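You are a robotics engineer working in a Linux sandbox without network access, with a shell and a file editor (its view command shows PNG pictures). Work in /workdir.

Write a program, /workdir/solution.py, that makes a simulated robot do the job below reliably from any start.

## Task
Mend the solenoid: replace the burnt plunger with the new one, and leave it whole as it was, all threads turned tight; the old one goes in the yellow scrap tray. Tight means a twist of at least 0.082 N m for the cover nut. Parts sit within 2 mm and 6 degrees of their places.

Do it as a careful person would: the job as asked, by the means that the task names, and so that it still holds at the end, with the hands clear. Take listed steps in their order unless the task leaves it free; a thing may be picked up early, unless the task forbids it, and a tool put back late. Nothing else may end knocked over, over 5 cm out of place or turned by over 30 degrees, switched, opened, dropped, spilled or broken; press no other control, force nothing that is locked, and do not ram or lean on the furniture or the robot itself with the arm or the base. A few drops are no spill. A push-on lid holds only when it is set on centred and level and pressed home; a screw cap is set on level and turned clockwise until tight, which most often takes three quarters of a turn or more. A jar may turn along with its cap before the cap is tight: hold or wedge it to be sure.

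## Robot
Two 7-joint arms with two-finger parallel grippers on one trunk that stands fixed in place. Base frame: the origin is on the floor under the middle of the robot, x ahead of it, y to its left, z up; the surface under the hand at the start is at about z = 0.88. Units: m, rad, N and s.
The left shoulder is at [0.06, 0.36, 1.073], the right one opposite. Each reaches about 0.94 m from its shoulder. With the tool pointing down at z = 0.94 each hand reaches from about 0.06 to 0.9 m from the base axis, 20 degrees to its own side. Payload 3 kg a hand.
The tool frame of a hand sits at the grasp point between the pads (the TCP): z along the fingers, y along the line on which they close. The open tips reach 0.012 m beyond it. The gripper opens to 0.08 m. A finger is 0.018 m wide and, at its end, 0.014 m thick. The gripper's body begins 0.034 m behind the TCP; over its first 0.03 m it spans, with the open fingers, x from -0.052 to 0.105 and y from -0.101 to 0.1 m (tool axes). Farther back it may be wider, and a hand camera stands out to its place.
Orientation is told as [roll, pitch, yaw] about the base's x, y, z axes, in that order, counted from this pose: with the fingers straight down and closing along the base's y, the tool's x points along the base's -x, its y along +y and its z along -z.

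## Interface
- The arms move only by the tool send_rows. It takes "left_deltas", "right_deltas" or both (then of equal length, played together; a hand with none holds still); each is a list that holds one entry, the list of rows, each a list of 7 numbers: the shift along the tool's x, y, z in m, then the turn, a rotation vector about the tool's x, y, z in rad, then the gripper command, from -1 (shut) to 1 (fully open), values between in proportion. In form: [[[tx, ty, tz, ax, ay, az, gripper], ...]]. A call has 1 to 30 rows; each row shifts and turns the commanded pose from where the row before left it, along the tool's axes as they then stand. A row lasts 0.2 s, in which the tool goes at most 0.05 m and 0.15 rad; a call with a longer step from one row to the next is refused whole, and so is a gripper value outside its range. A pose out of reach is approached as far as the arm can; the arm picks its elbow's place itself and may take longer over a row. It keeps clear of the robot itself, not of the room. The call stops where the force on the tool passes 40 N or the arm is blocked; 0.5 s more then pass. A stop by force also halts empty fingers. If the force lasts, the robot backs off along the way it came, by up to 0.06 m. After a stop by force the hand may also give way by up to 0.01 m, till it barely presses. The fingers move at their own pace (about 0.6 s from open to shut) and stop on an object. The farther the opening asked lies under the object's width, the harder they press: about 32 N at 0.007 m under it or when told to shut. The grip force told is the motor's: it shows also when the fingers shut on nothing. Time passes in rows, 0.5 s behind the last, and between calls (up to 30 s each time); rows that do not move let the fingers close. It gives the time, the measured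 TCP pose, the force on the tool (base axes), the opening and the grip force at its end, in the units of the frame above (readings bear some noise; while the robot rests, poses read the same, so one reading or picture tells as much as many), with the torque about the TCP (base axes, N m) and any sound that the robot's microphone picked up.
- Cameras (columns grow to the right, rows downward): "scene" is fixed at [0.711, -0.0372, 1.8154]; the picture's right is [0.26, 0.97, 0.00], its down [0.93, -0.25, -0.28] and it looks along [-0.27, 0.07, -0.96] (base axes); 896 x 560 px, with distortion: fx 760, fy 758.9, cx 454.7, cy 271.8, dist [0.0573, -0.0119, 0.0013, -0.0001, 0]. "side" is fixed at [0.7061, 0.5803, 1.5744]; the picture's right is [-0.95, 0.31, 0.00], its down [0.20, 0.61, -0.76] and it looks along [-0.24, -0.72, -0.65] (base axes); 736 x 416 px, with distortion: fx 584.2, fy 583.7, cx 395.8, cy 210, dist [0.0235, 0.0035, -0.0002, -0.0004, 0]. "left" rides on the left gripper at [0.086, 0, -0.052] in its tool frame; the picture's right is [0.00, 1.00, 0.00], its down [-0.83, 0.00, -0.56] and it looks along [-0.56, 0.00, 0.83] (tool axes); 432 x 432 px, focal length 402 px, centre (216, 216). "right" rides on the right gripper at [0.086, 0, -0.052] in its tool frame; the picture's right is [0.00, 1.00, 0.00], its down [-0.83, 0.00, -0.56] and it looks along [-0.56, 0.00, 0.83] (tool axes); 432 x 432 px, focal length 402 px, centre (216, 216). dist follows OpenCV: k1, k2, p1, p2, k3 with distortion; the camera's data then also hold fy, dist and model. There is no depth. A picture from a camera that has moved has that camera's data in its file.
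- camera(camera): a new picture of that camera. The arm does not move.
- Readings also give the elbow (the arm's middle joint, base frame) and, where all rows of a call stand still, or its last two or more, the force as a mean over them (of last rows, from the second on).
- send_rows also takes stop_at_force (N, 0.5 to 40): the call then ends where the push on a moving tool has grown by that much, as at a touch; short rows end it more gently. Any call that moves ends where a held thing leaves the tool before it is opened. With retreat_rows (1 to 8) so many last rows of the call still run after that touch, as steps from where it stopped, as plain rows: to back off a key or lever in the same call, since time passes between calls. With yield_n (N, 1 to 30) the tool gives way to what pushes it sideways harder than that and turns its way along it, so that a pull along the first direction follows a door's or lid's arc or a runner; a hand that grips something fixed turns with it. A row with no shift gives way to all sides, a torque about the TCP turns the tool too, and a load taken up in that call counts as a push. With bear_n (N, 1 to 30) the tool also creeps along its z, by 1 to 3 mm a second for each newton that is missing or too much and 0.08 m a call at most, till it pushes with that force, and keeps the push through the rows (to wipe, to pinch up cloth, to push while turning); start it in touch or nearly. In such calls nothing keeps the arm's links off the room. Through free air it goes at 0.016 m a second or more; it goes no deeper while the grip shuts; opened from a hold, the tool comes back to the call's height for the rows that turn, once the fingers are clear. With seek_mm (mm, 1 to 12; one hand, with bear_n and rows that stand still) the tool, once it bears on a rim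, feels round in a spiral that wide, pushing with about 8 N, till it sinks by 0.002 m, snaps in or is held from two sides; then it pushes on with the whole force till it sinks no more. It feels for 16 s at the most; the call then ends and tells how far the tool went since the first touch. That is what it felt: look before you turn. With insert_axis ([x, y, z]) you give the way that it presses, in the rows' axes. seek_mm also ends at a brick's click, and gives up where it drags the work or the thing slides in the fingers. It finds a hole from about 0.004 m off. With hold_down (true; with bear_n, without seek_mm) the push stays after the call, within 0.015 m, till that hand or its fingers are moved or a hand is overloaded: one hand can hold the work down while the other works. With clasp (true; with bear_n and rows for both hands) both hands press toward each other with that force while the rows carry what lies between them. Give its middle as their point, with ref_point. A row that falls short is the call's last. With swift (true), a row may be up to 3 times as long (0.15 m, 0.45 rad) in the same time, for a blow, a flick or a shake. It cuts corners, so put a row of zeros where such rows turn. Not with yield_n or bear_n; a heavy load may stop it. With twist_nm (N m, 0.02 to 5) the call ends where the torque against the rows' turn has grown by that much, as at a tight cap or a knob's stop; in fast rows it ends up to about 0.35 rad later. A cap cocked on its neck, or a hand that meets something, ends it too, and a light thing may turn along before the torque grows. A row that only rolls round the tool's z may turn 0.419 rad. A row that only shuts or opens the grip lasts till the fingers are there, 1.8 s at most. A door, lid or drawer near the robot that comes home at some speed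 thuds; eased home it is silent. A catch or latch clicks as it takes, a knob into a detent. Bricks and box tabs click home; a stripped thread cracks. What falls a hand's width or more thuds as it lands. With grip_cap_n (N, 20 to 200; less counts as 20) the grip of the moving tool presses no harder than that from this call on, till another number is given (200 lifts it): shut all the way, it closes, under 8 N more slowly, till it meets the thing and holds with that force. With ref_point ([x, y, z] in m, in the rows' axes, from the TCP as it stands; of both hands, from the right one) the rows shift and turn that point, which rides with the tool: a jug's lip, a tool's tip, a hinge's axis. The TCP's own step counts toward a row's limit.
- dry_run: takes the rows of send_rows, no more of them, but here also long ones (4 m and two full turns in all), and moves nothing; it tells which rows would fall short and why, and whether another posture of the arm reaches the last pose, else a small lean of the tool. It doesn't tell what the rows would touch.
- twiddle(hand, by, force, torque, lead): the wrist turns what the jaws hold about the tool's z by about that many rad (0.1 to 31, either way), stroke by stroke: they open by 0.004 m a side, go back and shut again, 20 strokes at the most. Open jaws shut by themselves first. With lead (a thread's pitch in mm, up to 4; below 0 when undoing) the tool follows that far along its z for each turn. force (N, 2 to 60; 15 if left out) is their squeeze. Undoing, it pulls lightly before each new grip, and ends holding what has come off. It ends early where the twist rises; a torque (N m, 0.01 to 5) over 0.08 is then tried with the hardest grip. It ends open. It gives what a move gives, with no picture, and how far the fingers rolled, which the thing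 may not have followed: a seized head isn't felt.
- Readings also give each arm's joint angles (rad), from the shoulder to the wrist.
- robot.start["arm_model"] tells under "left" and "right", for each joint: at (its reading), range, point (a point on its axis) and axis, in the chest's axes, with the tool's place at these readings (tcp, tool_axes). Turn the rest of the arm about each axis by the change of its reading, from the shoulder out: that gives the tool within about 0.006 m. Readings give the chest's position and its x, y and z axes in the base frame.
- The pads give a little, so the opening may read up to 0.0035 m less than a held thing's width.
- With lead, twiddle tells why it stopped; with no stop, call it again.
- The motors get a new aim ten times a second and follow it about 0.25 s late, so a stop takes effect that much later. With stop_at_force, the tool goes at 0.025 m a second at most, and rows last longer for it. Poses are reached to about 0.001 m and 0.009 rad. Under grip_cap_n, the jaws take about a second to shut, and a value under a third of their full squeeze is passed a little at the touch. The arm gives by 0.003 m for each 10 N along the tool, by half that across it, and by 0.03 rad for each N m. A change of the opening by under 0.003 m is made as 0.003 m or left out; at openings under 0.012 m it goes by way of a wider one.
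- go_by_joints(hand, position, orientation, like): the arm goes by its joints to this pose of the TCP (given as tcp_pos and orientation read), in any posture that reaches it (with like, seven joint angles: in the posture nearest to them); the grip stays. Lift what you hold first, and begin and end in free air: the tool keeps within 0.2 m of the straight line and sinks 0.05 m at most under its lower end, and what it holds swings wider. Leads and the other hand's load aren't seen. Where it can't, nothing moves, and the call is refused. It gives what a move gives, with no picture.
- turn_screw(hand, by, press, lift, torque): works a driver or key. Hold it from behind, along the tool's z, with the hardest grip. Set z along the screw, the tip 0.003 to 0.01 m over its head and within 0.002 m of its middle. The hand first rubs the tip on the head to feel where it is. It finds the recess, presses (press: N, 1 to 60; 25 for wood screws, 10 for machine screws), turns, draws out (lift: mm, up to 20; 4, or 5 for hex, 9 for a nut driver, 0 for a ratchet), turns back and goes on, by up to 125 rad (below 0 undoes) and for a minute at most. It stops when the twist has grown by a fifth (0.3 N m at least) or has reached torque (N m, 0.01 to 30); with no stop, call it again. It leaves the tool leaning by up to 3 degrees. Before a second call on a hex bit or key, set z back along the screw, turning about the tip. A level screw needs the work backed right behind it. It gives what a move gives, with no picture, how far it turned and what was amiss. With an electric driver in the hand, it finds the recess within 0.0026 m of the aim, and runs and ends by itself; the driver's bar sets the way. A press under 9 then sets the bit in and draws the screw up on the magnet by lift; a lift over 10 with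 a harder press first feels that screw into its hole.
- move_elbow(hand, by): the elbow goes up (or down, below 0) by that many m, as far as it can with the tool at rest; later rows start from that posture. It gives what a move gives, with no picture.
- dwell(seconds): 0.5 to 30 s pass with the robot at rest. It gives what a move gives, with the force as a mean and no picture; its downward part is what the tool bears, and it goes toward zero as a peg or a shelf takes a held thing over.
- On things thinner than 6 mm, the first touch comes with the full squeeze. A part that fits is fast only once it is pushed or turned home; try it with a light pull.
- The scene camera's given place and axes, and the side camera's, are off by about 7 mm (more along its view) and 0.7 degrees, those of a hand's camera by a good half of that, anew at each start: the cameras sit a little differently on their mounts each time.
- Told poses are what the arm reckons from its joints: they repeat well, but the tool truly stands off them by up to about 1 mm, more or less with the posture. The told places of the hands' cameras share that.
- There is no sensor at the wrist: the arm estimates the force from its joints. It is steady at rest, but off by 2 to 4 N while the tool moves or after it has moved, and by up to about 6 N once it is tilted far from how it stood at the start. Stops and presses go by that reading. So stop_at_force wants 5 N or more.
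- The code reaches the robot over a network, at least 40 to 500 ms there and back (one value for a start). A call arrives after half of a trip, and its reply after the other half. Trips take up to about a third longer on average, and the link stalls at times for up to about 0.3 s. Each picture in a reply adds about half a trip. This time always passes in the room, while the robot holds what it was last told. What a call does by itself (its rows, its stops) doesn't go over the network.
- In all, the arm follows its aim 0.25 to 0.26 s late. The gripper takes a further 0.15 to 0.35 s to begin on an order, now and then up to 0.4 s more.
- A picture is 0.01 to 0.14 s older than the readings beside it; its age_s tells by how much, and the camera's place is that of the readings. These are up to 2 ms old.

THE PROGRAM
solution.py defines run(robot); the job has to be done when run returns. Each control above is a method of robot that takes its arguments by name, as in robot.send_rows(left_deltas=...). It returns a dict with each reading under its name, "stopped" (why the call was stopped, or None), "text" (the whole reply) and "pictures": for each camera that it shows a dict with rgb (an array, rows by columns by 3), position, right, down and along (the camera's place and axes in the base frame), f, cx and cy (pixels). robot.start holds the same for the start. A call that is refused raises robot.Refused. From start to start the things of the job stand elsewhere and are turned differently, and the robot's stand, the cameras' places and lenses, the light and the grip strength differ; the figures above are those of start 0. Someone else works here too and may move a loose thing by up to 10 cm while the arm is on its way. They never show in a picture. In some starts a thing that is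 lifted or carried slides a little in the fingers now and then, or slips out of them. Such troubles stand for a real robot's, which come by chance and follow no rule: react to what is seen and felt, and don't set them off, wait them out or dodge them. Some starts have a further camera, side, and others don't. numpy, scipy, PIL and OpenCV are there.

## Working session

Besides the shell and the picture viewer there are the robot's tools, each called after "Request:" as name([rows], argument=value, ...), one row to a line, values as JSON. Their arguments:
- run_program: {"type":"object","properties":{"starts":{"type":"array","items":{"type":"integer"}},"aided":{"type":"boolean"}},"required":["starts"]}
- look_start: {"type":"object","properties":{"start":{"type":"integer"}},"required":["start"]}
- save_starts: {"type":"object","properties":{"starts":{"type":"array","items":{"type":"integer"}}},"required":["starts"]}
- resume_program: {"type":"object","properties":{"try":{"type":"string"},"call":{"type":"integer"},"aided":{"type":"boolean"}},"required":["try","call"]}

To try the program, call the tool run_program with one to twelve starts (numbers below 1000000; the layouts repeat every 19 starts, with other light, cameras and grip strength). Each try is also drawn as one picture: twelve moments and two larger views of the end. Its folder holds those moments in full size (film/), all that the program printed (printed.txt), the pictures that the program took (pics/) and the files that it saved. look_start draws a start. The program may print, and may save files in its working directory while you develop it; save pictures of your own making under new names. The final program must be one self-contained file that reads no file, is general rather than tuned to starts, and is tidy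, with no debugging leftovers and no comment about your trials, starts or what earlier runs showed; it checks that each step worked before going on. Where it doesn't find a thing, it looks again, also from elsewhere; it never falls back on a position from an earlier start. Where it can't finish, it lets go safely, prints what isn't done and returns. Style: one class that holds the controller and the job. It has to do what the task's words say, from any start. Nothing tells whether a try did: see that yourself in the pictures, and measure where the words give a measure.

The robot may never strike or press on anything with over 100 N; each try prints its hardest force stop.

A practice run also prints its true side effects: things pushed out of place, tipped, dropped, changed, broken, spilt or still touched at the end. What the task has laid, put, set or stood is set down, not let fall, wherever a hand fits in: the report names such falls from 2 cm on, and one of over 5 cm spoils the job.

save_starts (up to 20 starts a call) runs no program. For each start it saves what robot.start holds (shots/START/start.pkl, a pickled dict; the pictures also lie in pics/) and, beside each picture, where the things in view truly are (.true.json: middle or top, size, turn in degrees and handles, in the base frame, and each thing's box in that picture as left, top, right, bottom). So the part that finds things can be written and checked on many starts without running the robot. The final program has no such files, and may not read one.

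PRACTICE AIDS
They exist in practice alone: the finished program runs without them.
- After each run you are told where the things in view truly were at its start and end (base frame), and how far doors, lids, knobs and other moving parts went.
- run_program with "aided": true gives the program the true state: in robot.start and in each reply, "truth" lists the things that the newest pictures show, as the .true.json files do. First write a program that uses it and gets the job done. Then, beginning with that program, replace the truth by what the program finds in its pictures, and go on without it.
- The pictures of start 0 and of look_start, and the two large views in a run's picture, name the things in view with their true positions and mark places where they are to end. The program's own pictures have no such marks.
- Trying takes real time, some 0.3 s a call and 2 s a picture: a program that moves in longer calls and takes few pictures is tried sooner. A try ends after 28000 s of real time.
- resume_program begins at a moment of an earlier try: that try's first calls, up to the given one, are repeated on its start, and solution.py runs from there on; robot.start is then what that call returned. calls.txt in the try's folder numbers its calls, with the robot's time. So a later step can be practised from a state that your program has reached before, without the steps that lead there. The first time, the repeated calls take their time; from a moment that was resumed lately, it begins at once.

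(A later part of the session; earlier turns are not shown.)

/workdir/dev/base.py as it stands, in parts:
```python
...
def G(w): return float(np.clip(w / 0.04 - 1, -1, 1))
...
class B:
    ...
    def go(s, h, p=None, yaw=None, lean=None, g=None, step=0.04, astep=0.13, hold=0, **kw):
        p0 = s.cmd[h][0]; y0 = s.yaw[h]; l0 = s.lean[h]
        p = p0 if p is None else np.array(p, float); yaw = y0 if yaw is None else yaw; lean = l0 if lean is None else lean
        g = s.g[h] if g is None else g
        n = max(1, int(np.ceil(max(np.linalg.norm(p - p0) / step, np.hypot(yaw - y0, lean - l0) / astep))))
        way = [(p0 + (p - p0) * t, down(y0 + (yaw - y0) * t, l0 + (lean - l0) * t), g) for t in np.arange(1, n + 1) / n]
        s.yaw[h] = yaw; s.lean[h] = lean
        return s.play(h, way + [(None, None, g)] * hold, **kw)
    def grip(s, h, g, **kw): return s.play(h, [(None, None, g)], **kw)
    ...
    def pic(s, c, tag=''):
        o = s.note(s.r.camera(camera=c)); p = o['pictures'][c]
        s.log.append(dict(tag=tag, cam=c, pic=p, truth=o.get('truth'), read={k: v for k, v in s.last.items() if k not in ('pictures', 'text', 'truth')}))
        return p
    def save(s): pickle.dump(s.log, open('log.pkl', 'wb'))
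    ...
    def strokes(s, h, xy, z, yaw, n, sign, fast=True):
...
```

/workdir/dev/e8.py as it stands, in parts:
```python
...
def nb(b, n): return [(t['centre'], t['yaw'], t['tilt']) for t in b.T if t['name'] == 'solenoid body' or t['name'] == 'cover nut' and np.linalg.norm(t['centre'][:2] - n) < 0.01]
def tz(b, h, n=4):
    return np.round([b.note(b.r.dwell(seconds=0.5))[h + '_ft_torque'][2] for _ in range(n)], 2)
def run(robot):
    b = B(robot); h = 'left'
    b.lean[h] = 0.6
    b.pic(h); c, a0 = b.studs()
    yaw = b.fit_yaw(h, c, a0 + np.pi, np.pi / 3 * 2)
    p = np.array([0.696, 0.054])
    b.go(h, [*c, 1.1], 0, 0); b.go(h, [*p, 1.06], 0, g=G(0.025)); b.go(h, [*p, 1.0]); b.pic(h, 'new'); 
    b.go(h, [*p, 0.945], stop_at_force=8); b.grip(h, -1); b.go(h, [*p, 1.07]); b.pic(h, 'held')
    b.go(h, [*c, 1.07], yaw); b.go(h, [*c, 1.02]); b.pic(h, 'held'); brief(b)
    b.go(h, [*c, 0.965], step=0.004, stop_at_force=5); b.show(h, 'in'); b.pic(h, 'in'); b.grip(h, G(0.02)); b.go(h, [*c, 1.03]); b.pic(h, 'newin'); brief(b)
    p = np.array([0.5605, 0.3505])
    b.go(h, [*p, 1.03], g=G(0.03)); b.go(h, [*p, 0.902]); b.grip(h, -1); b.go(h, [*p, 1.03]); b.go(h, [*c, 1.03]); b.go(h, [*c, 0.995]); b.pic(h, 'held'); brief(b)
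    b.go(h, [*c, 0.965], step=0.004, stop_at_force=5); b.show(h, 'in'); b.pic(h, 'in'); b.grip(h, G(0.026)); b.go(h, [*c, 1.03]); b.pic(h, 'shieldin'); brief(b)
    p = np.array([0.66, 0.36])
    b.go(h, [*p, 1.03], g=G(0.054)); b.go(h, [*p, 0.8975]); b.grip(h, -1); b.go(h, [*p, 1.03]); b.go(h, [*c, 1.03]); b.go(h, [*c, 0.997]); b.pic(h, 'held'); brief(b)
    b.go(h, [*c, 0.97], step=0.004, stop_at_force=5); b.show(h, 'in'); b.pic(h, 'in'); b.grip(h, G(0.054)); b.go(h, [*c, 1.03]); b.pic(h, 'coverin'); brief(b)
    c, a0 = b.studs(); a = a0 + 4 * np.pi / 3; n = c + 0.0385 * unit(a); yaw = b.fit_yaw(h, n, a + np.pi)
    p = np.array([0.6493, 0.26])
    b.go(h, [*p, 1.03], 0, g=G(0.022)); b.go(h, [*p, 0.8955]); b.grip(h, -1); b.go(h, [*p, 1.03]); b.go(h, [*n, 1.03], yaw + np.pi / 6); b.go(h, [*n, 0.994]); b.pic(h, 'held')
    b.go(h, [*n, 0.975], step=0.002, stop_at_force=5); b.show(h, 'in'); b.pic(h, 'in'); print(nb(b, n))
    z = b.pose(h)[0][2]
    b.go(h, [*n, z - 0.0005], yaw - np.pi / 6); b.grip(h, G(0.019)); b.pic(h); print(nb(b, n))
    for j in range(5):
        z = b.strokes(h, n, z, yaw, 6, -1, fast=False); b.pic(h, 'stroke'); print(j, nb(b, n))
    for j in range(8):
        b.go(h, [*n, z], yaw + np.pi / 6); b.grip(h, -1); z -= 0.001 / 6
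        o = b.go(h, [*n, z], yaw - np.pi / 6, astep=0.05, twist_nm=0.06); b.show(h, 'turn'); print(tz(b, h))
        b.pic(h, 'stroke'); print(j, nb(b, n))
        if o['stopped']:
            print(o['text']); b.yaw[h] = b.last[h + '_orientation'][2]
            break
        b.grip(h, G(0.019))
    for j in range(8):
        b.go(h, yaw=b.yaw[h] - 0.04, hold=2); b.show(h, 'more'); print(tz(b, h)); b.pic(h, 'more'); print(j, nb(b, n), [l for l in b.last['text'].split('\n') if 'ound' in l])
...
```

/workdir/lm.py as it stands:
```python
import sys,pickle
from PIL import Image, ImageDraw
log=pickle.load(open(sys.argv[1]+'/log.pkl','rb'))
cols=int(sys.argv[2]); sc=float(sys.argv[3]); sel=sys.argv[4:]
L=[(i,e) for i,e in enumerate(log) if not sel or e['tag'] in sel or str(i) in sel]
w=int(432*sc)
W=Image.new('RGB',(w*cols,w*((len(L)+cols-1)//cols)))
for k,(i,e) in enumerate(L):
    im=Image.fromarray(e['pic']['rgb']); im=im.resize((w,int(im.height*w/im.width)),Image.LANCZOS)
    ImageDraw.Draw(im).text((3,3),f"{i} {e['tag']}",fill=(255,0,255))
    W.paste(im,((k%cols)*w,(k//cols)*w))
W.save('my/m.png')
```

Request:
resume_program(try="009_start1", call=196, aided=true)

```text
start 1: the program ran to its end; ended at 915 s after 138 calls; force stops 1, the hardest at 40 N; side effects: none; picture: runs/010_start1/film.png
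truly, at the start (base frame, m): solenoid body middle [0.585, 0.065, 0.927], turned -116.0 degrees; new plunger middle [0.696, 0.054, 0.911], turned 170.0 degrees; cover seal middle [0.586, 0.064, 0.954], turned -116.0 degrees; solenoid cover middle [0.587, 0.064, 0.966], turned -116.0 degrees; cover nut middle [0.615, 0.05, 0.965], turned -116.0 degrees; cover nut middle [0.577, 0.105, 0.965], turned -116.0 degrees; cover nut middle [0.548, 0.045, 0.965], turned -116.0 degrees; yellow scrap tray top [0.655, -0.192, 0.884], turned -117.0 degrees; yellow scrap tray middle [0.655, -0.192, 0.894], turned -117.0 degrees; wooden plunger block middle [0.637, -0.059, 0.891], turned -107.0 degrees; vice jaw middle [0.91, -0.278, 0.958], slid to 0.03 (shut 0.0, open 0.09); rusty rotor middle [0.863, 0.02, 0.929], turned -90.0 degrees; shaft nut middle [0.865, 0.28, 1.026], turned -70.0 degrees; ribbed pulley middle [0.865, 0.28, 1.017], turned -70.0 degrees; vice handle middle [0.91, -0.366, 0.942], turned to 2160.0 degrees (shut 0.0, open 6480.0); pulley-up alternator middle [0.865, 0.28, 0.956], turned -70.0 degrees
truly, at the end (base frame, m): solenoid body middle [0.584, 0.062, 0.927], turned -116.0 degrees; new plunger middle [0.579, 0.064, 0.931], turned 84.0 degrees; arc shield middle [0.579, 0.065, 0.951], turned -111.0 degrees; cover seal middle [0.667, 0.358, 0.885], turned -107.0 degrees; solenoid cover middle [0.667, 0.358, 0.889], turned -114.0 degrees; cover nut middle [0.56, 0.26, 0.885], turned -89.0 degrees; cover nut middle [0.603, 0.261, 0.885], turned -29.0 degrees; cover nut middle [0.548, 0.042, 0.966], turned 113.0 degrees; burnt plunger middle [0.561, 0.421, 0.911], turned -113.0 degrees; yellow scrap tray top [0.655, -0.192, 0.884], turned -117.0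 degrees; wooden plunger block middle [0.637, -0.059, 0.891], turned -107.0 degrees; upper right drawer middle [0.641, 0.052, 0.736], slid to 0.0 (shut 0.0, open 0.32); yellow scrap tray middle [0.655, -0.192, 0.894], turned -117.0 degrees; rusty rotor middle [0.863, 0.02, 0.929], turned -90.0 degrees; bright rotor middle [0.863, 0.14, 0.929], turned -90.0 degrees; lower right drawer middle [0.641, 0.052, 0.592], slid to 0.0 (shut 0.0, open 0.32)
truly, parts that move: vice jaw slides from 0 (shut) to 90 (open) mm: 30 at the start, 30 to 30 on the way, 30 at the end; vice handle turns from 0 (shut) to 6480 (open) degrees: 2160 at the start, 2160 to 2160 on the way, 2160 at the end; upper right drawer slides from 0 (shut) to 320 (open) mm: 0 at the start, 0 to 0 on the way, 0 at the end; upper middle drawer slides from 0 (shut) to 320 (open) mm: 0 at the start, 0 to 0 on the way, 0 at the end; lower right drawer slides from 0 (shut) to 320 (open) mm: 0 at the start, 0 to 0 on the way, 0 at the end
0.001, 0.0, 0.707]
left_contact_force: [0.3, 0.5, 0.0]
left_ft_torque: [-0.01, 0.0, 0.07]
left_finger_gap: 0.0114
left_grip_force: 24.0
left_joint angles: [0.283, 0.218, 0.304, 2.054, -0.084, 0.88, 1.34]
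left_elbow: [0.1931, 0.2959, 1.3639]
right_tcp_pos: [0.4511, -0.2994, 1.2002]
right_orientation: [0.0, 0.001, 0.0]
right_contact_force: [-2.5, -1.5, 0.7]
right_ft_torque: [0.18, -0.43, 0.08]
right_finger_gap: 0.0801
right_grip_force: 0.1
right_joint angles: [0.18, -0.517, -0.021, 2.25, -0.01, 1.41, 0.162]
right_elbow: [-0.022, -0.3769, 1.3891]
left joints allow a turn about the tool's z of: [5.585, -0.698]
chest position: [-0.0001, -0.0, 1.073]
chest axes: [[1.0, 0.0, 0.0], [0.0, 1.0, 0.0], [0.0, 0.0, 1.0]]
stops so far: 1, the hardest at 40 N
stopped in row 11 (left hand): the torque grew by the amount asked; the commanded pose is now the measured one
more t 842.3 [0.5484, 0.0431, 0.976] [0.0, 0.0, 0.672] F [-0.19, 0.09, 0.18] Tz 0.04 gap 0.0114 23.9
[0.03 0.04 0.03 0.04]
0 [([0.584, 0.062, 0.927], -116.0, 0), ([0.548, 0.042, 0.966], 129.0, 0)] []
more t 850.5 [0.5484, 0.0431, 0.976] [0.0, 0.0, 0.632] F [-0.83, -0.35, 1.17] Tz 0.09 gap 0.0114 23.5
[0.09 0.09 0.09 0.09]
1 [([0.584, 0.062, 0.927], -116.0, 0), ([0.548, 0.042, 0.966], 126.0, 0)] []
more t 858.6 [0.5484, 0.0431, 0.976] [0.0, 0.0, 0.59] F [0.16, -0.25, 1.51] Tz 0.07 gap 0.0114 23.6
[0.08 0.09 0.08 0.09]
2 [([0.584, 0.062, 0.927], -116.0, 0), ([0.548, 0.042, 0.966], 124.0, 0)] []
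more t 866.9 [0.5485, 0.043, 0.976] [0.0, 0.0, 0.552] F [0.83, 0.08, 1.05] Tz -0.03 gap 0.0114 23.5
[-0.02 -0.02 -0.03 -0.03]
3 [([0.584, 0.062, 0.927], -116.0, 0), ([0.548, 0.042, 0.966], 122.0, 0)] []
more t 875.2 [0.5485, 0.043, 0.976] [0.0, 0.0, 0.513] F [0.76, -0.02, 0.63] Tz -0.03 gap 0.0114 24.2
[-0.03 -0.03 -0.02 -0.02]
4 [([0.584, 0.062, 0.927], -116.0, 0), ([0.548, 0.042, 0.966], 119.0, 0)] []
more t 883.3 [0.5485, 0.0429, 0.976] [0.0, 0.0, 0.475] F [0.07, -0.85, 1.56] Tz -0.06 gap 0.0114 24.4
[-0.05 -0.06 -0.05 -0.06]
5 [([0.584, 0.062, 0.927], -116.0, 0), ([0.548, 0.042, 0.966], 117.0, 0)] []
more t 891.5 [0.5485, 0.0429, 0.976] [0.0, 0.0, 0.435] F [-0.41, -1.34, 1.78] Tz 0.11 gap 0.0114 24.3
[0.11 0.11 0.12 0.12]
6 [([0.584, 0.062, 0.927], -116.0, 0), ([0.548, 0.042, 0.966], 115.0, 0)] []
more t 899.7 [0.5485, 0.0429, 0.976] [0.0, 0.0, 0.395] F [0.04, -0.79, 0.92] Tz 0.17 gap 0.0114 24.6
[0.17 0.18 0.18 0.18]
7 [([0.584, 0.062, 0.927], -116.0, 0), ([0.548, 0.042, 0.966], 113.0, 0)] []
[0.18 0.18 0.18 0.18]
```

```bash
cd /workdir; grep -v "^STOP\|^left\|^right\|^chest" runs/010_start1/printed.txt | head -22; python3 lm.py runs/010_start1 6 0.7
```

```text
[('id body', [0.584, 0.065, 0.927], -113.0, 0), ('plunger', [0.579, 0.066, 0.987], 87.0, 1), ('er seal', [0.586, 0.064, 0.954], -113.0, 0), ('d cover', [0.667, 0.358, 0.889], -114.0, 0)]
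in t 641.0 [0.5789, 0.0672, 0.9653] [-0.004, -0.003, -1.449] F [0.6, 1.1, -0.6] Tz 0.23 gap 0.0112 24.7
[('id body', [0.584, 0.065, 0.927], -113.0, 0), ('plunger', [0.579, 0.068, 0.931], 86.0, 0), ('er seal', [0.585, 0.064, 1.02], -113.0, 0), ('d cover', [0.667, 0.358, 0.889], -114.0, 0)]
[('id body', [0.584, 0.065, 0.927], -113.0, 0), ('plunger', [0.579, 0.068, 0.931], 86.0, 0), (' shield', [0.578, 0.067, 0.984], -114.0, 0), ('er seal', [0.584, 0.064, 0.984], -112.0, 0), ('d cover', [0.667, 0.358, 0.889], -114.0, 0)]
in t 661.6 [0.5786, 0.0669, 0.9872] [-0.003, -0.002, -1.45] F [0.2, 0.9, 1.3] Tz 0.08 gap 0.018 24.0
[('id body', [0.584, 0.065, 0.927], -113.0, 0), ('plunger', [0.579, 0.068, 0.931], 86.0, 0), (' shield', [0.579, 0.068, 0.951], -109.0, 0), ('er seal', [0.585, 0.065, 1.019], -111.0, 1), ('d cover', [0.667, 0.358, 0.889], -114.0, 0)]
[('id body', [0.584, 0.065, 0.927], -113.0, 0), ('plunger', [0.579, 0.068, 0.931], 86.0, 0), (' shield', [0.579, 0.068, 0.951], -109.0, 0), ('er seal', [0.667, 0.358, 0.885], -107.0, 0), ('d cover', [0.667, 0.358, 0.889], -114.0, 0)]
in t 686.1 [0.5793, 0.0666, 0.9745] [-0.003, -0.002, -1.45] F [0.6, 0.3, -0.3] Tz 0.15 gap 0.0 18.9
[('id body', [0.584, 0.065, 0.927], -113.0, 0), ('plunger', [0.579, 0.068, 0.931], 86.0, 0), (' shield', [0.579, 0.068, 0.95], -109.0, 0), ('er seal', [0.667, 0.358, 0.885], -107.0, 0), ('d cover', [0.667, 0.358, 0.889], -114.0, 0)]
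in t 707.3 [0.5482, 0.0448, 0.9814] [-0.003, 0.0, 1.17] F [0.3, 1.0, 2.0] Tz 0.15 gap 0.0114 24.0
[([0.584, 0.065, 0.927], -113.0, 0), ([0.548, 0.044, 0.971], -83.0, 0)]
[([0.584, 0.065, 0.927], -113.0, 0), ([0.548, 0.044, 0.971], -143.0, 0)]
0 [([0.584, 0.064, 0.927], -113.0, 0), ([0.549, 0.043, 0.97], -143.0, 0)]
1 [([0.584, 0.064, 0.927], -113.0, 0), ([0.548, 0.043, 0.969], -144.0, 0)]
2 [([0.583, 0.064, 0.927], -113.0, 0), ([0.548, 0.043, 0.968], -144.0, 0)]
3 [([0.583, 0.063, 0.927], -115.0, 0), ([0.547, 0.043, 0.967], -144.0, 0)]
4 [([0.584, 0.062, 0.927], -115.0, 0), ([0.548, 0.042, 0.966], -144.0, 0)]
turn t 817.5 [0.5485, 0.0426, 0.9758] [0.002, -0.004, 0.122] F [-1.2, -2.3, -0.9] Tz 0.04 gap 0.0114 24.1
[0.03 0.03 0.04 0.04]
0 [([0.584, 0.062, 0.927], -115.0, 0), ([0.547, 0.042, 0.966], 157.0, 0)]
turn t 834.0 [0.5484, 0.0432, 0.9761] [0.001, 0.0, 0.707] F [0.3, 0.5, 0.0] Tz 0.07 gap 0.0114 24.0
[0.07 0.07 0.07 0.07]
```

View /workdir/my/m.png

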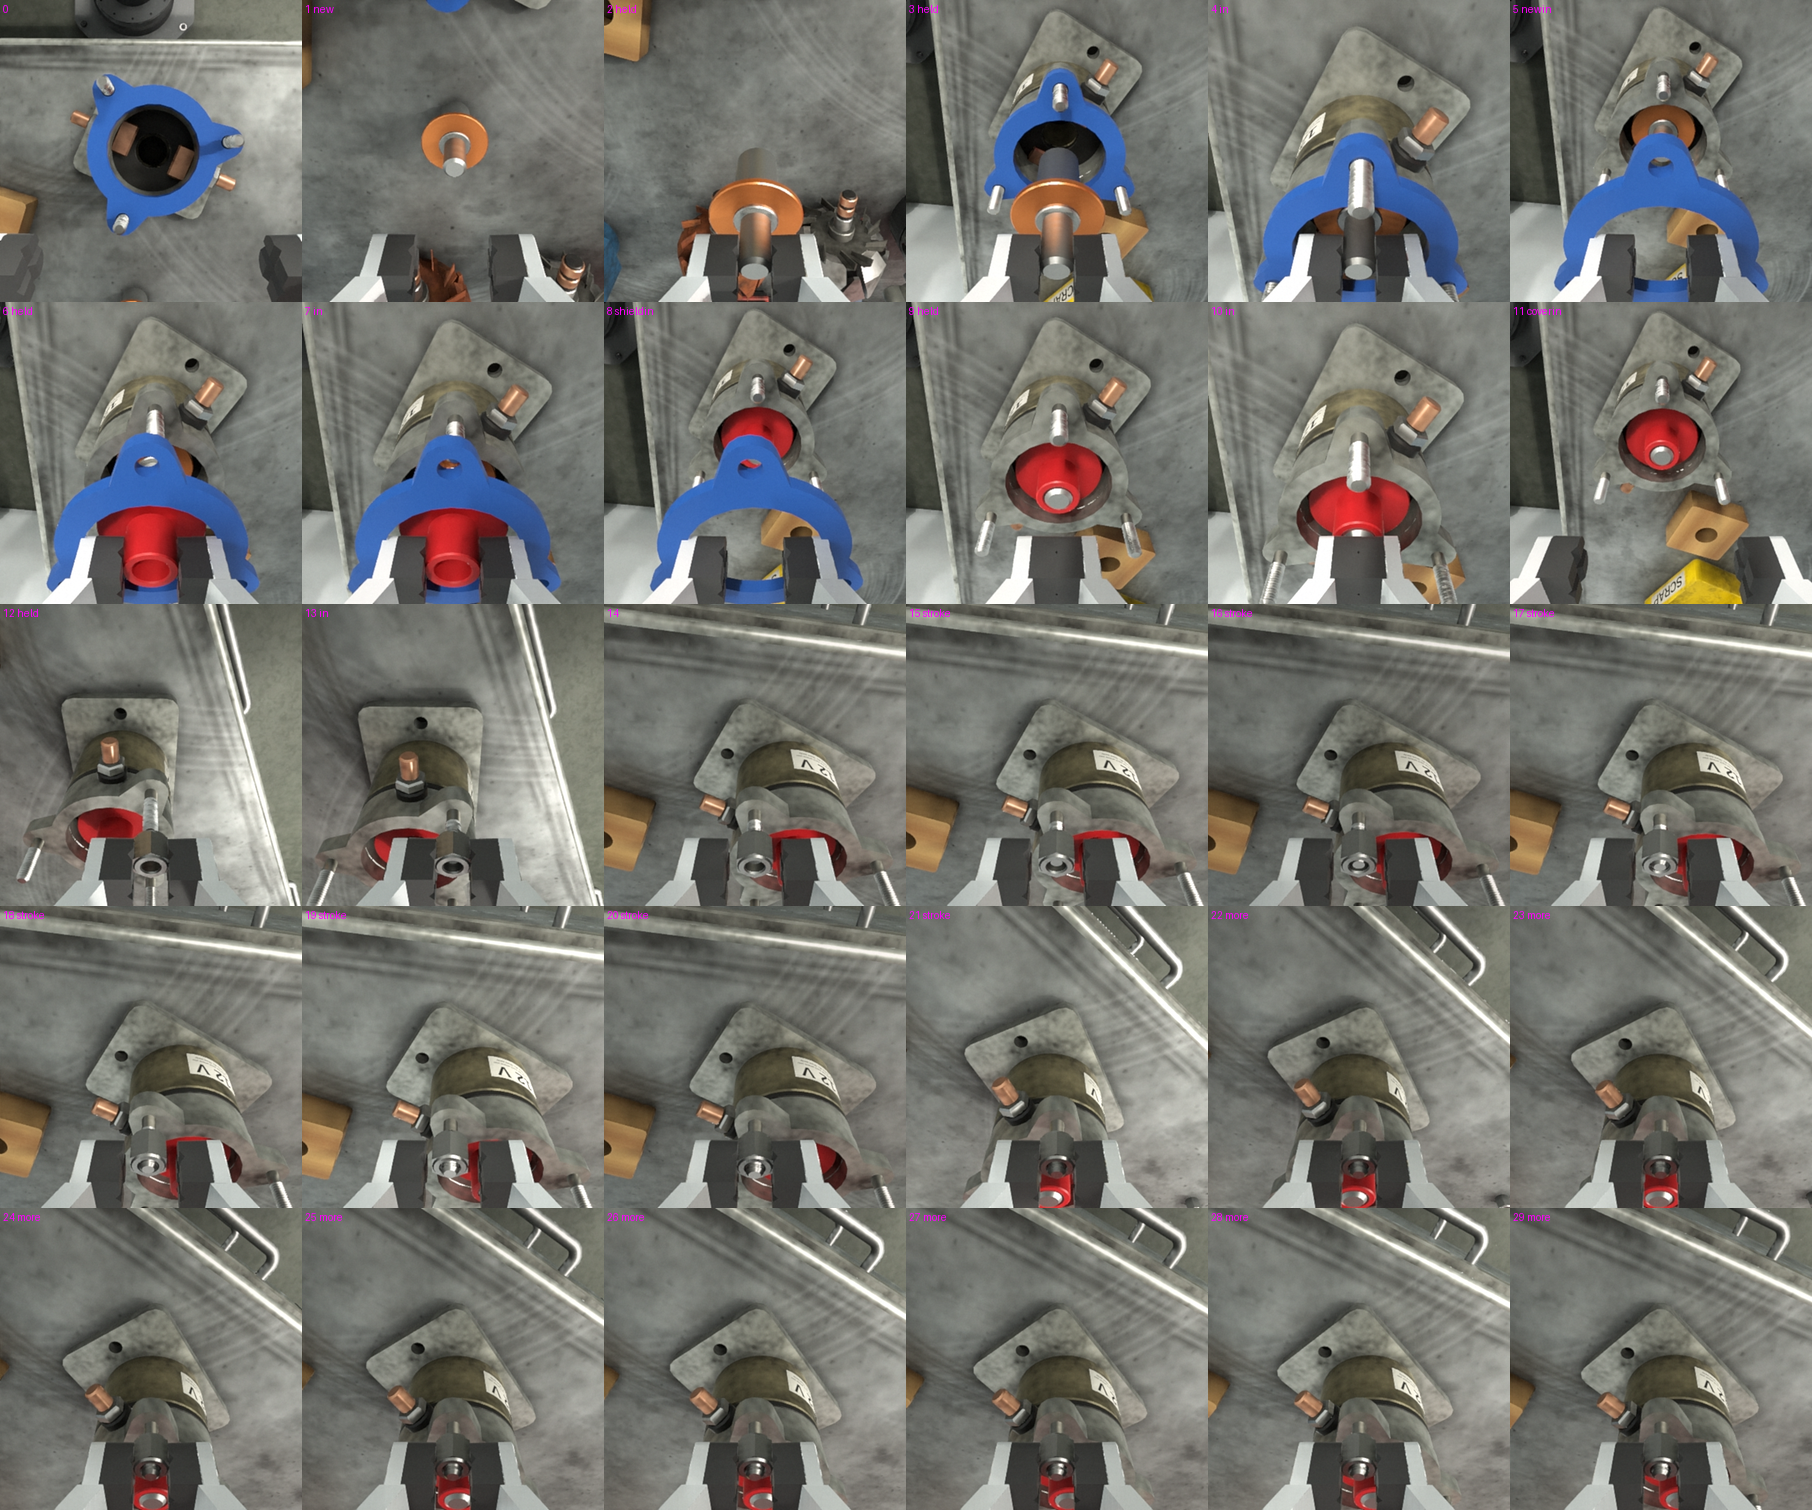

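```bash
cd /workdir
python3 - <<'E'
s=open('dev/e8.py').read()
s=s.replace("b.go(h, [*c, 0.965], step=0.004","b.go(h, [*c, 0.9705], step=0.004")
s=s[:s.index("    for j in range(8):\n        b.go(h, [*n, z], yaw + np.pi / 6)")]
s=s.replace("b.pic(h, 'stroke'); print(j, nb(b, n))","print(j)")
s+='''    z = b.strokes(h, n, z, yaw, 3, -1, fast=False)
    for j in range(5):
        b.go(h, [*n, z], yaw + np.pi / 6); z -= 0.001 / 6
        for k in range(1, 7):
            b.grip(h, -1); t0 = tz(b, h, 1)
            b.go(h, [*n, z], yaw + np.pi / 6 - k * np.pi / 18, astep=0.06, hold=1); t1 = tz(b, h, 2); gap = b.last[h + '_finger_gap']; y = b.last[h + '_orientation'][2]; f = b.last[h + '_mean force']
            snd = [l for l in b.last['text'].split('\\n') if 'ound' in l]
            b.grip(h, G(0.019)); t2 = tz(b, h, 2); b.pic(h, 'tight')
            print(j, k, t0, t1, t2, 'drop', round(float(t1.mean() - t2.mean()), 3), gap, y, b.last[h + '_orientation'][2], f, nb(b, n), snd)
    b.save()
'''
open('dev/e8.py','w').write(s)
E
cat dev/base.py dev/e8.py > solution.py
```

```text
(no output)
```

Request:
resume_program(try="009_start1", call=196, aided=true)

```text
start 1: the program ran to its end; ended at 1221 s after 339 calls; force stops 0; side effects: none; picture: runs/011_start1/film.png
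truly, at the start (base frame, m): solenoid body middle [0.585, 0.065, 0.927], turned -116.0 degrees; new plunger middle [0.696, 0.054, 0.911], turned 170.0 degrees; cover seal middle [0.586, 0.064, 0.954], turned -116.0 degrees; solenoid cover middle [0.587, 0.064, 0.966], turned -116.0 degrees; cover nut middle [0.615, 0.05, 0.965], turned -116.0 degrees; cover nut middle [0.577, 0.105, 0.965], turned -116.0 degrees; cover nut middle [0.548, 0.045, 0.965], turned -116.0 degrees; yellow scrap tray top [0.655, -0.192, 0.884], turned -117.0 degrees; yellow scrap tray middle [0.655, -0.192, 0.894], turned -117.0 degrees; wooden plunger block middle [0.637, -0.059, 0.891], turned -107.0 degrees; vice jaw middle [0.91, -0.278, 0.958], slid to 0.03 (shut 0.0, open 0.09); rusty rotor middle [0.863, 0.02, 0.929], turned -90.0 degrees; shaft nut middle [0.865, 0.28, 1.026], turned -70.0 degrees; ribbed pulley middle [0.865, 0.28, 1.017], turned -70.0 degrees; vice handle middle [0.91, -0.366, 0.942], turned to 2160.0 degrees (shut 0.0, open 6480.0); pulley-up alternator middle [0.865, 0.28, 0.956], turned -70.0 degrees
truly, at the end (base frame, m): solenoid body middle [0.59, 0.055, 0.927], turned -128.0 degrees; new plunger middle [0.586, 0.059, 0.931], turned 71.0 degrees; arc shield middle [0.586, 0.059, 0.951], turned -124.0 degrees; cover seal middle [0.591, 0.055, 0.954], turned -128.0 degrees; solenoid cover middle [0.592, 0.054, 0.966], turned -128.0 degrees; cover nut middle [0.56, 0.26, 0.885], turned -89.0 degrees; cover nut middle [0.603, 0.261, 0.885], turned -29.0 degrees; cover nut middle [0.55, 0.044, 0.965], turned -124.0 degrees; burnt plunger middle [0.561, 0.421, 0.911], turned -113.0 degrees; yellow scrap tray top [0.655, -0.192, 0.884], turned -117.0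 degrees; wooden plunger block middle [0.637, -0.059, 0.891], turned -107.0 degrees; upper right drawer middle [0.641, 0.052, 0.736], slid to 0.0 (shut 0.0, open 0.32); yellow scrap tray middle [0.655, -0.192, 0.894], turned -117.0 degrees; rusty rotor middle [0.863, 0.02, 0.929], turned -90.0 degrees; bright rotor middle [0.863, 0.14, 0.929], turned -90.0 degrees; lower right drawer middle [0.641, 0.052, 0.592], slid to 0.0 (shut 0.0, open 0.32)
truly, parts that move: vice jaw slides from 0 (shut) to 90 (open) mm: 30 at the start, 30 to 30 on the way, 30 at the end; vice handle turns from 0 (shut) to 6480 (open) degrees: 2160 at the start, 2160 to 2160 on the way, 2160 at the end; upper right drawer slides from 0 (shut) to 320 (open) mm: 0 at the start, 0 to 0 on the way, 0 at the end; upper middle drawer slides from 0 (shut) to 320 (open) mm: 0 at the start, 0 to 0 on the way, 0 at the end; lower right drawer slides from 0 (shut) to 320 (open) mm: 0 at the start, 0 to 0 on the way, 0 at the end
 -0.02] [([0.585, 0.061, 0.927], -118.0, 0), ([0.548, 0.043, 0.965], -110.0, 0)] []
2 4 [0.13] [0.13 0.2 ] [0.05 0.05] drop 0.115 0.0121 0.483 0.483 [-1.02, -0.2, 0.6] [([0.586, 0.059, 0.927], -121.0, 0), ([0.548, 0.044, 0.965], -114.0, 0)] []
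2 5 [0.13] [0.09 0.16] [0.07 0.07] drop 0.055 0.0128 0.307 0.307 [-1.08, -0.74, 0.34] [([0.586, 0.06, 0.927], -121.0, 0), ([0.548, 0.044, 0.965], -115.0, 0)] []
2 6 [0.12] [0.08 0.04] [0.05 0.05] drop 0.01 0.013 0.135 0.135 [-0.8, -1.11, 0.95] [([0.586, 0.06, 0.927], -121.0, 0), ([0.548, 0.044, 0.965], -116.0, 0)] []
3 1 [0.05] [-0.02 -0.01] [0.   0.01] drop -0.02 0.013 1.004 1.004 [-1.58, -1.54, 0.8] [([0.587, 0.06, 0.927], -121.0, 0), ([0.549, 0.044, 0.965], -115.0, 0)] []
3 2 [0.04] [-0.12 -0.1 ] [-0.08 -0.08] drop -0.03 0.0123 0.829 0.829 [-0.95, -0.57, 0.02] [([0.587, 0.06, 0.927], -121.0, 0), ([0.549, 0.044, 0.965], -115.0, 0)] []
3 3 [-0.15] [-0.04 -0.04] [0.01 0.01] drop -0.05 0.0117 0.658 0.658 [0.69, 0.46, 1.68] [([0.587, 0.06, 0.927], -121.0, 0), ([0.549, 0.044, 0.965], -114.0, 0)] []
3 4 [-0.03] [0.14 0.15] [-0.14 -0.14] drop 0.285 0.0119 0.485 0.482 [-0.24, 0.03, -0.21] [([0.588, 0.059, 0.927], -123.0, 0), ([0.549, 0.044, 0.965], -118.0, 0)] []
3 5 [-0.02] [0.12 0.11] [0.06 0.06] drop 0.055 0.0123 0.309 0.309 [-1.9, 2.55, 0.72] [([0.588, 0.057, 0.927], -125.0, 0), ([0.549, 0.044, 0.965], -120.0, 0)] []
3 6 [0.11] [0.07 0.09] [0.04 0.05] drop 0.035 0.013 0.136 0.136 [0.01, 1.57, 0.06] [([0.588, 0.057, 0.927], -125.0, 0), ([0.549, 0.044, 0.965], -121.0, 0)] []
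4 1 [0.05] [0.09 0.09] [0.1  0.09] drop -0.005 0.0132 1.009 1.009 [-0.98, 1.0, 3.5] [([0.589, 0.058, 0.927], -126.0, 0), ([0.55, 0.045, 0.965], -121.0, 0)] []
4 2 [0.09] [-0.04 -0.03] [-0.02 -0.02] drop -0.015 0.0128 0.834 0.834 [-2.59, -0.34, 0.8] [([0.589, 0.058, 0.927], -125.0, 0), ([0.55, 0.045, 0.965], -121.0, 0)] []
4 3 [-0.05] [-0.06 -0.03] [0.03 0.03] drop -0.075 0.0121 0.652 0.656 [-1.24, 1.46, 0.53] [([0.589, 0.058, 0.927], -125.0, 0), ([0.55, 0.045, 0.965], -120.0, 0)] []
4 4 [-0.09] [0.15 0.17] [0.01 0.01] drop 0.15 0.0117 0.487 0.487 [-0.49, 0.43, 1.61] [([0.589, 0.058, 0.927], -125.0, 0), ([0.55, 0.045, 0.965], -120.0, 0)] []
4 5 [0.06] [0.17 0.1 ] [0.16 0.16] drop -0.025 0.0121 0.312 0.312 [-1.08, 2.61, -0.18] [([0.59, 0.056, 0.927], -128.0, 0), ([0.55, 0.045, 0.965], -124.0, 0)] []
4 6 [0.22] [0.08 0.09] [0. 0.] drop 0.085 0.0128 0.134 0.134 [-2.65, 0.77, 0.31] [([0.59, 0.055, 0.927], -128.0, 0), ([0.55, 0.044, 0.965], -124.0, 0)] []
```

```bash
cd /workdir; grep -v "^left\|^right\|^chest" runs/011_start1/printed.txt | cut -c1-230 | head -40
```

```text
[('id body', [0.584, 0.065, 0.927], -113.0, 0), ('plunger', [0.579, 0.066, 0.987], 87.0, 1), (' shield', [0.561, 0.351, 0.89], -114.0, 0), ('er seal', [0.586, 0.064, 0.954], -113.0, 0), ('d cover', [0.667, 0.358, 0.889], -114.0, 0
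in t 640.8 [0.5788, 0.0671, 0.9704] [-0.005, -0.002, -1.449] F [0.5, 1.6, -0.4] Tz 0.17 gap 0.0112 24.7
[('id body', [0.584, 0.065, 0.927], -113.0, 0), ('plunger', [0.58, 0.068, 0.931], 86.0, 0), (' shield', [0.561, 0.351, 0.89], -114.0, 0), ('er seal', [0.586, 0.064, 0.954], -113.0, 0), ('d cover', [0.667, 0.358, 0.889], -114.0, 0)
[('id body', [0.584, 0.065, 0.927], -113.0, 0), ('plunger', [0.58, 0.068, 0.931], 86.0, 0), (' shield', [0.579, 0.068, 0.983], -113.0, 0), ('er seal', [0.586, 0.064, 0.954], -113.0, 0), ('d cover', [0.667, 0.358, 0.889], -114.0, 0
in t 660.3 [0.5786, 0.0669, 0.9703] [-0.004, -0.005, -1.452] F [0.1, 0.7, 1.9] Tz 0.07 gap 0.018 24.0
[('id body', [0.584, 0.065, 0.927], -113.0, 0), ('plunger', [0.58, 0.068, 0.931], 86.0, 0), (' shield', [0.58, 0.068, 0.951], -111.0, 0), ('er seal', [0.586, 0.064, 0.954], -113.0, 0), ('d cover', [0.667, 0.358, 0.889], -114.0, 0)
[('id body', [0.584, 0.065, 0.927], -113.0, 0), ('plunger', [0.58, 0.068, 0.931], 86.0, 0), (' shield', [0.58, 0.068, 0.951], -111.0, 0), ('er seal', [0.586, 0.064, 0.954], -113.0, 0), ('d cover', [0.586, 0.065, 0.99], -114.0, 0)]
STOP stopped in row 7 (left hand): the force on the tool changed by as much as was asked; the commanded pose now lies on the row's line, as far along as the tool got
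in t 680.8 [0.5789, 0.0664, 0.9736] [-0.002, -0.005, -1.452] F [0.3, -0.5, 0.7] Tz 0.14 gap 0.0433 24.3
[('id body', [0.584, 0.065, 0.927], -113.0, 0), ('plunger', [0.579, 0.068, 0.931], 85.0, 0), (' shield', [0.579, 0.068, 0.951], -111.0, 0), ('er seal', [0.585, 0.064, 0.954], -114.0, 0), ('d cover', [0.586, 0.065, 0.966], -114.0, 
STOP stopped in row 8 (left hand): the force on the tool changed by as much as was asked; the commanded pose now lies on the row's line, as far along as the tool got
in t 701.5 [0.5478, 0.0444, 0.982] [0.004, 0.002, 1.162] F [0.9, 0.3, 1.8] Tz 0.15 gap 0.0114 23.9
[([0.584, 0.065, 0.927], -114.0, 0), ([0.548, 0.045, 0.971], -83.0, 0)]
[([0.585, 0.065, 0.927], -113.0, 0), ([0.549, 0.044, 0.971], -142.0, 0)]
0
1
2
3
4
0 1 [-0.1] [0.08 0.08] [0.09 0.08] drop -0.005 0.0114 1.004 1.004 [0.77, 0.08, 0.48] [([0.585, 0.062, 0.927], -116.0, 0), ([0.548, 0.042, 0.966], 28.0, 0)] []
0 2 [0.08] [0.05 0.04] [0.05 0.05] drop -0.005 0.0114 0.831 0.831 [0.34, 0.28, 0.9] [([0.585, 0.062, 0.927], -116.0, 0), ([0.548, 0.043, 0.966], 18.0, 0)] []
0 3 [0.05] [0.05 0.06] [0.06 0.06] drop -0.005 0.0114 0.656 0.656 [0.38, 0.65, 0.83] [([0.585, 0.062, 0.927], -116.0, 0), ([0.548, 0.043, 0.966], 8.0, 0)] []
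0 4 [0.06] [0. 0.] [-0.02 -0.01] drop 0.015 0.0114 0.482 0.482 [-0.65, 0.15, -0.87] [([0.585, 0.062, 0.927], -116.0, 0), ([0.548, 0.043, 0.966], -2.0, 0)] []
0 5 [0.05] [-0.01 -0.01] [0. 0.] drop -0.01 0.0114 0.307 0.307 [0.19, -0.49, 0.77] [([0.584, 0.062, 0.927], -117.0, 0), ([0.547, 0.043, 0.966], -12.0, 0)] []
0 6 [-0.01] [0. 0.] [0.01 0.  ] drop -0.005 0.0114 0.133 0.133 [-0.31, -0.46, 0.85] [([0.584, 0.062, 0.927], -117.0, 0), ([0.547, 0.043, 0.966], -22.0, 0)] []
1 1 [0.06] [0.13 0.13] [0.14 0.14] drop -0.01 0.0114 1.004 1.004 [0.31, 0.0, 0.27] [([0.585, 0.061, 0.927], -116.0, 0), ([0.548, 0.043, 0.966], -32.0, 0)] []
1 2 [0.13] [0. 0.] [0.01 0.01] drop -0.01 0.0114 0.828 0.828 [0.22, -1.02, 0.54] [([0.585, 0.061, 0.927], -116.0, 0), ([0.548, 0.043, 0.966], -42.0, 0)] []
1 3 [0.] [-0.05 -0.05] [-0.04 -0.04] drop -0.01 0.0114 0.656 0.656 [-0.64, 0.29, 0.93] [([0.585, 0.062, 0.927], -117.0, 0), ([0.548, 0.043, 0.966], -52.0, 0)] []
1 4 [-0.05] [0.04 0.04] [0.06 0.06] drop -0.02 0.0114 0.482 0.482 [-1.12, -0.25, 0.91] [([0.585, 0.062, 0.927], -117.0, 0), ([0.548, 0.043, 0.965], -62.0, 0)] []
1 5 [0.05] [0.02 0.03] [0.04 0.03] drop -0.01 0.0114 0.309 0.309 [-0.49, 0.75, 0.06] [([0.584, 0.062, 0.927], -117.0, 0), ([0.547, 0.043, 0.965], -72.0, 0)] []
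1 6 [0.03] [0.04 0.07] [0.06 0.06] drop -0.005 0.0114 0.127 0.127 [-1.81, -3.01, 1.03] [([0.584, 0.062, 0.927], -117.0, 0), ([0.547, 0.043, 0.965], -82.0, 0)] []
2 1 [0.02] [-0.04 -0.03] [-0.06 -0.06] drop 0.025 0.0114 1.005 1.005 [-1.44, -0.25, 0.0] [([0.585, 0.061, 0.927], -117.0, 0), ([0.548, 0.042, 0.965], -92.0, 0)] []
2 2 [-0.05] [-0.02 -0.04] [-0.07 -0.07] drop 0.04 0.0117 0.827 0.827 [-1.25, -0.35, 0.18] [([0.585, 0.061, 0.927], -117.0, 0), ([0.548, 0.043, 0.965], -101.0, 0)] []
2 3 [-0.04] [0.16 0.15] [0.05 0.05] drop 0.105 0.0117 0.658 0.658 [0.08, -0.87, -0.02] [([0.585, 0.061, 0.927], -118.0, 0), ([0.548, 0.043, 0.965], -110.0, 0)] []
2 4 [0.13] [0.13 0.2 ] [0.05 0.05] drop 0.115 0.0121 0.483 0.483 [-1.02, -0.2, 0.6] [([0.586, 0.059, 0.927], -121.0, 0), ([0.548, 0.044, 0.965], -114.0, 0)] []
2 5 [0.13] [0.09 0.16] [0.07 0.07] drop 0.055 0.0128 0.307 0.307 [-1.08, -0.74, 0.34] [([0.586, 0.06, 0.927], -121.0, 0), ([0.548, 0.044, 0.965], -115.0, 0)] []
2 6 [0.12] [0.08 0.04] [0.05 0.05] drop 0.01 0.013 0.135 0.135 [-0.8, -1.11, 0.95] [([0.586, 0.06, 0.927], -121.0, 0), ([0.548, 0.044, 0.965], -116.0, 0)] []
3 1 [0.05] [-0.02 -0.01] [0.   0.01] drop -0.02 0.013 1.004 1.004 [-1.58, -1.54, 0.8] [([0.587, 0.06, 0.927], -121.0, 0), ([0.549, 0.044, 0.965], -115.0, 0)] []
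3 2 [0.04] [-0.12 -0.1 ] [-0.08 -0.08] drop -0.03 0.0123 0.829 0.829 [-0.95, -0.57, 0.02] [([0.587, 0.06, 0.927], -121.0, 0), ([0.549, 0.044, 0.965], -115.0, 0)] []
3 3 [-0.15] [-0.04 -0.04] [0.01 0.01] drop -0.05 0.0117 0.658 0.658 [0.69, 0.46, 1.68] [([0.587, 0.06, 0.927], -121.0, 0), ([0.549, 0.044, 0.965], -114.0, 0)] []
```

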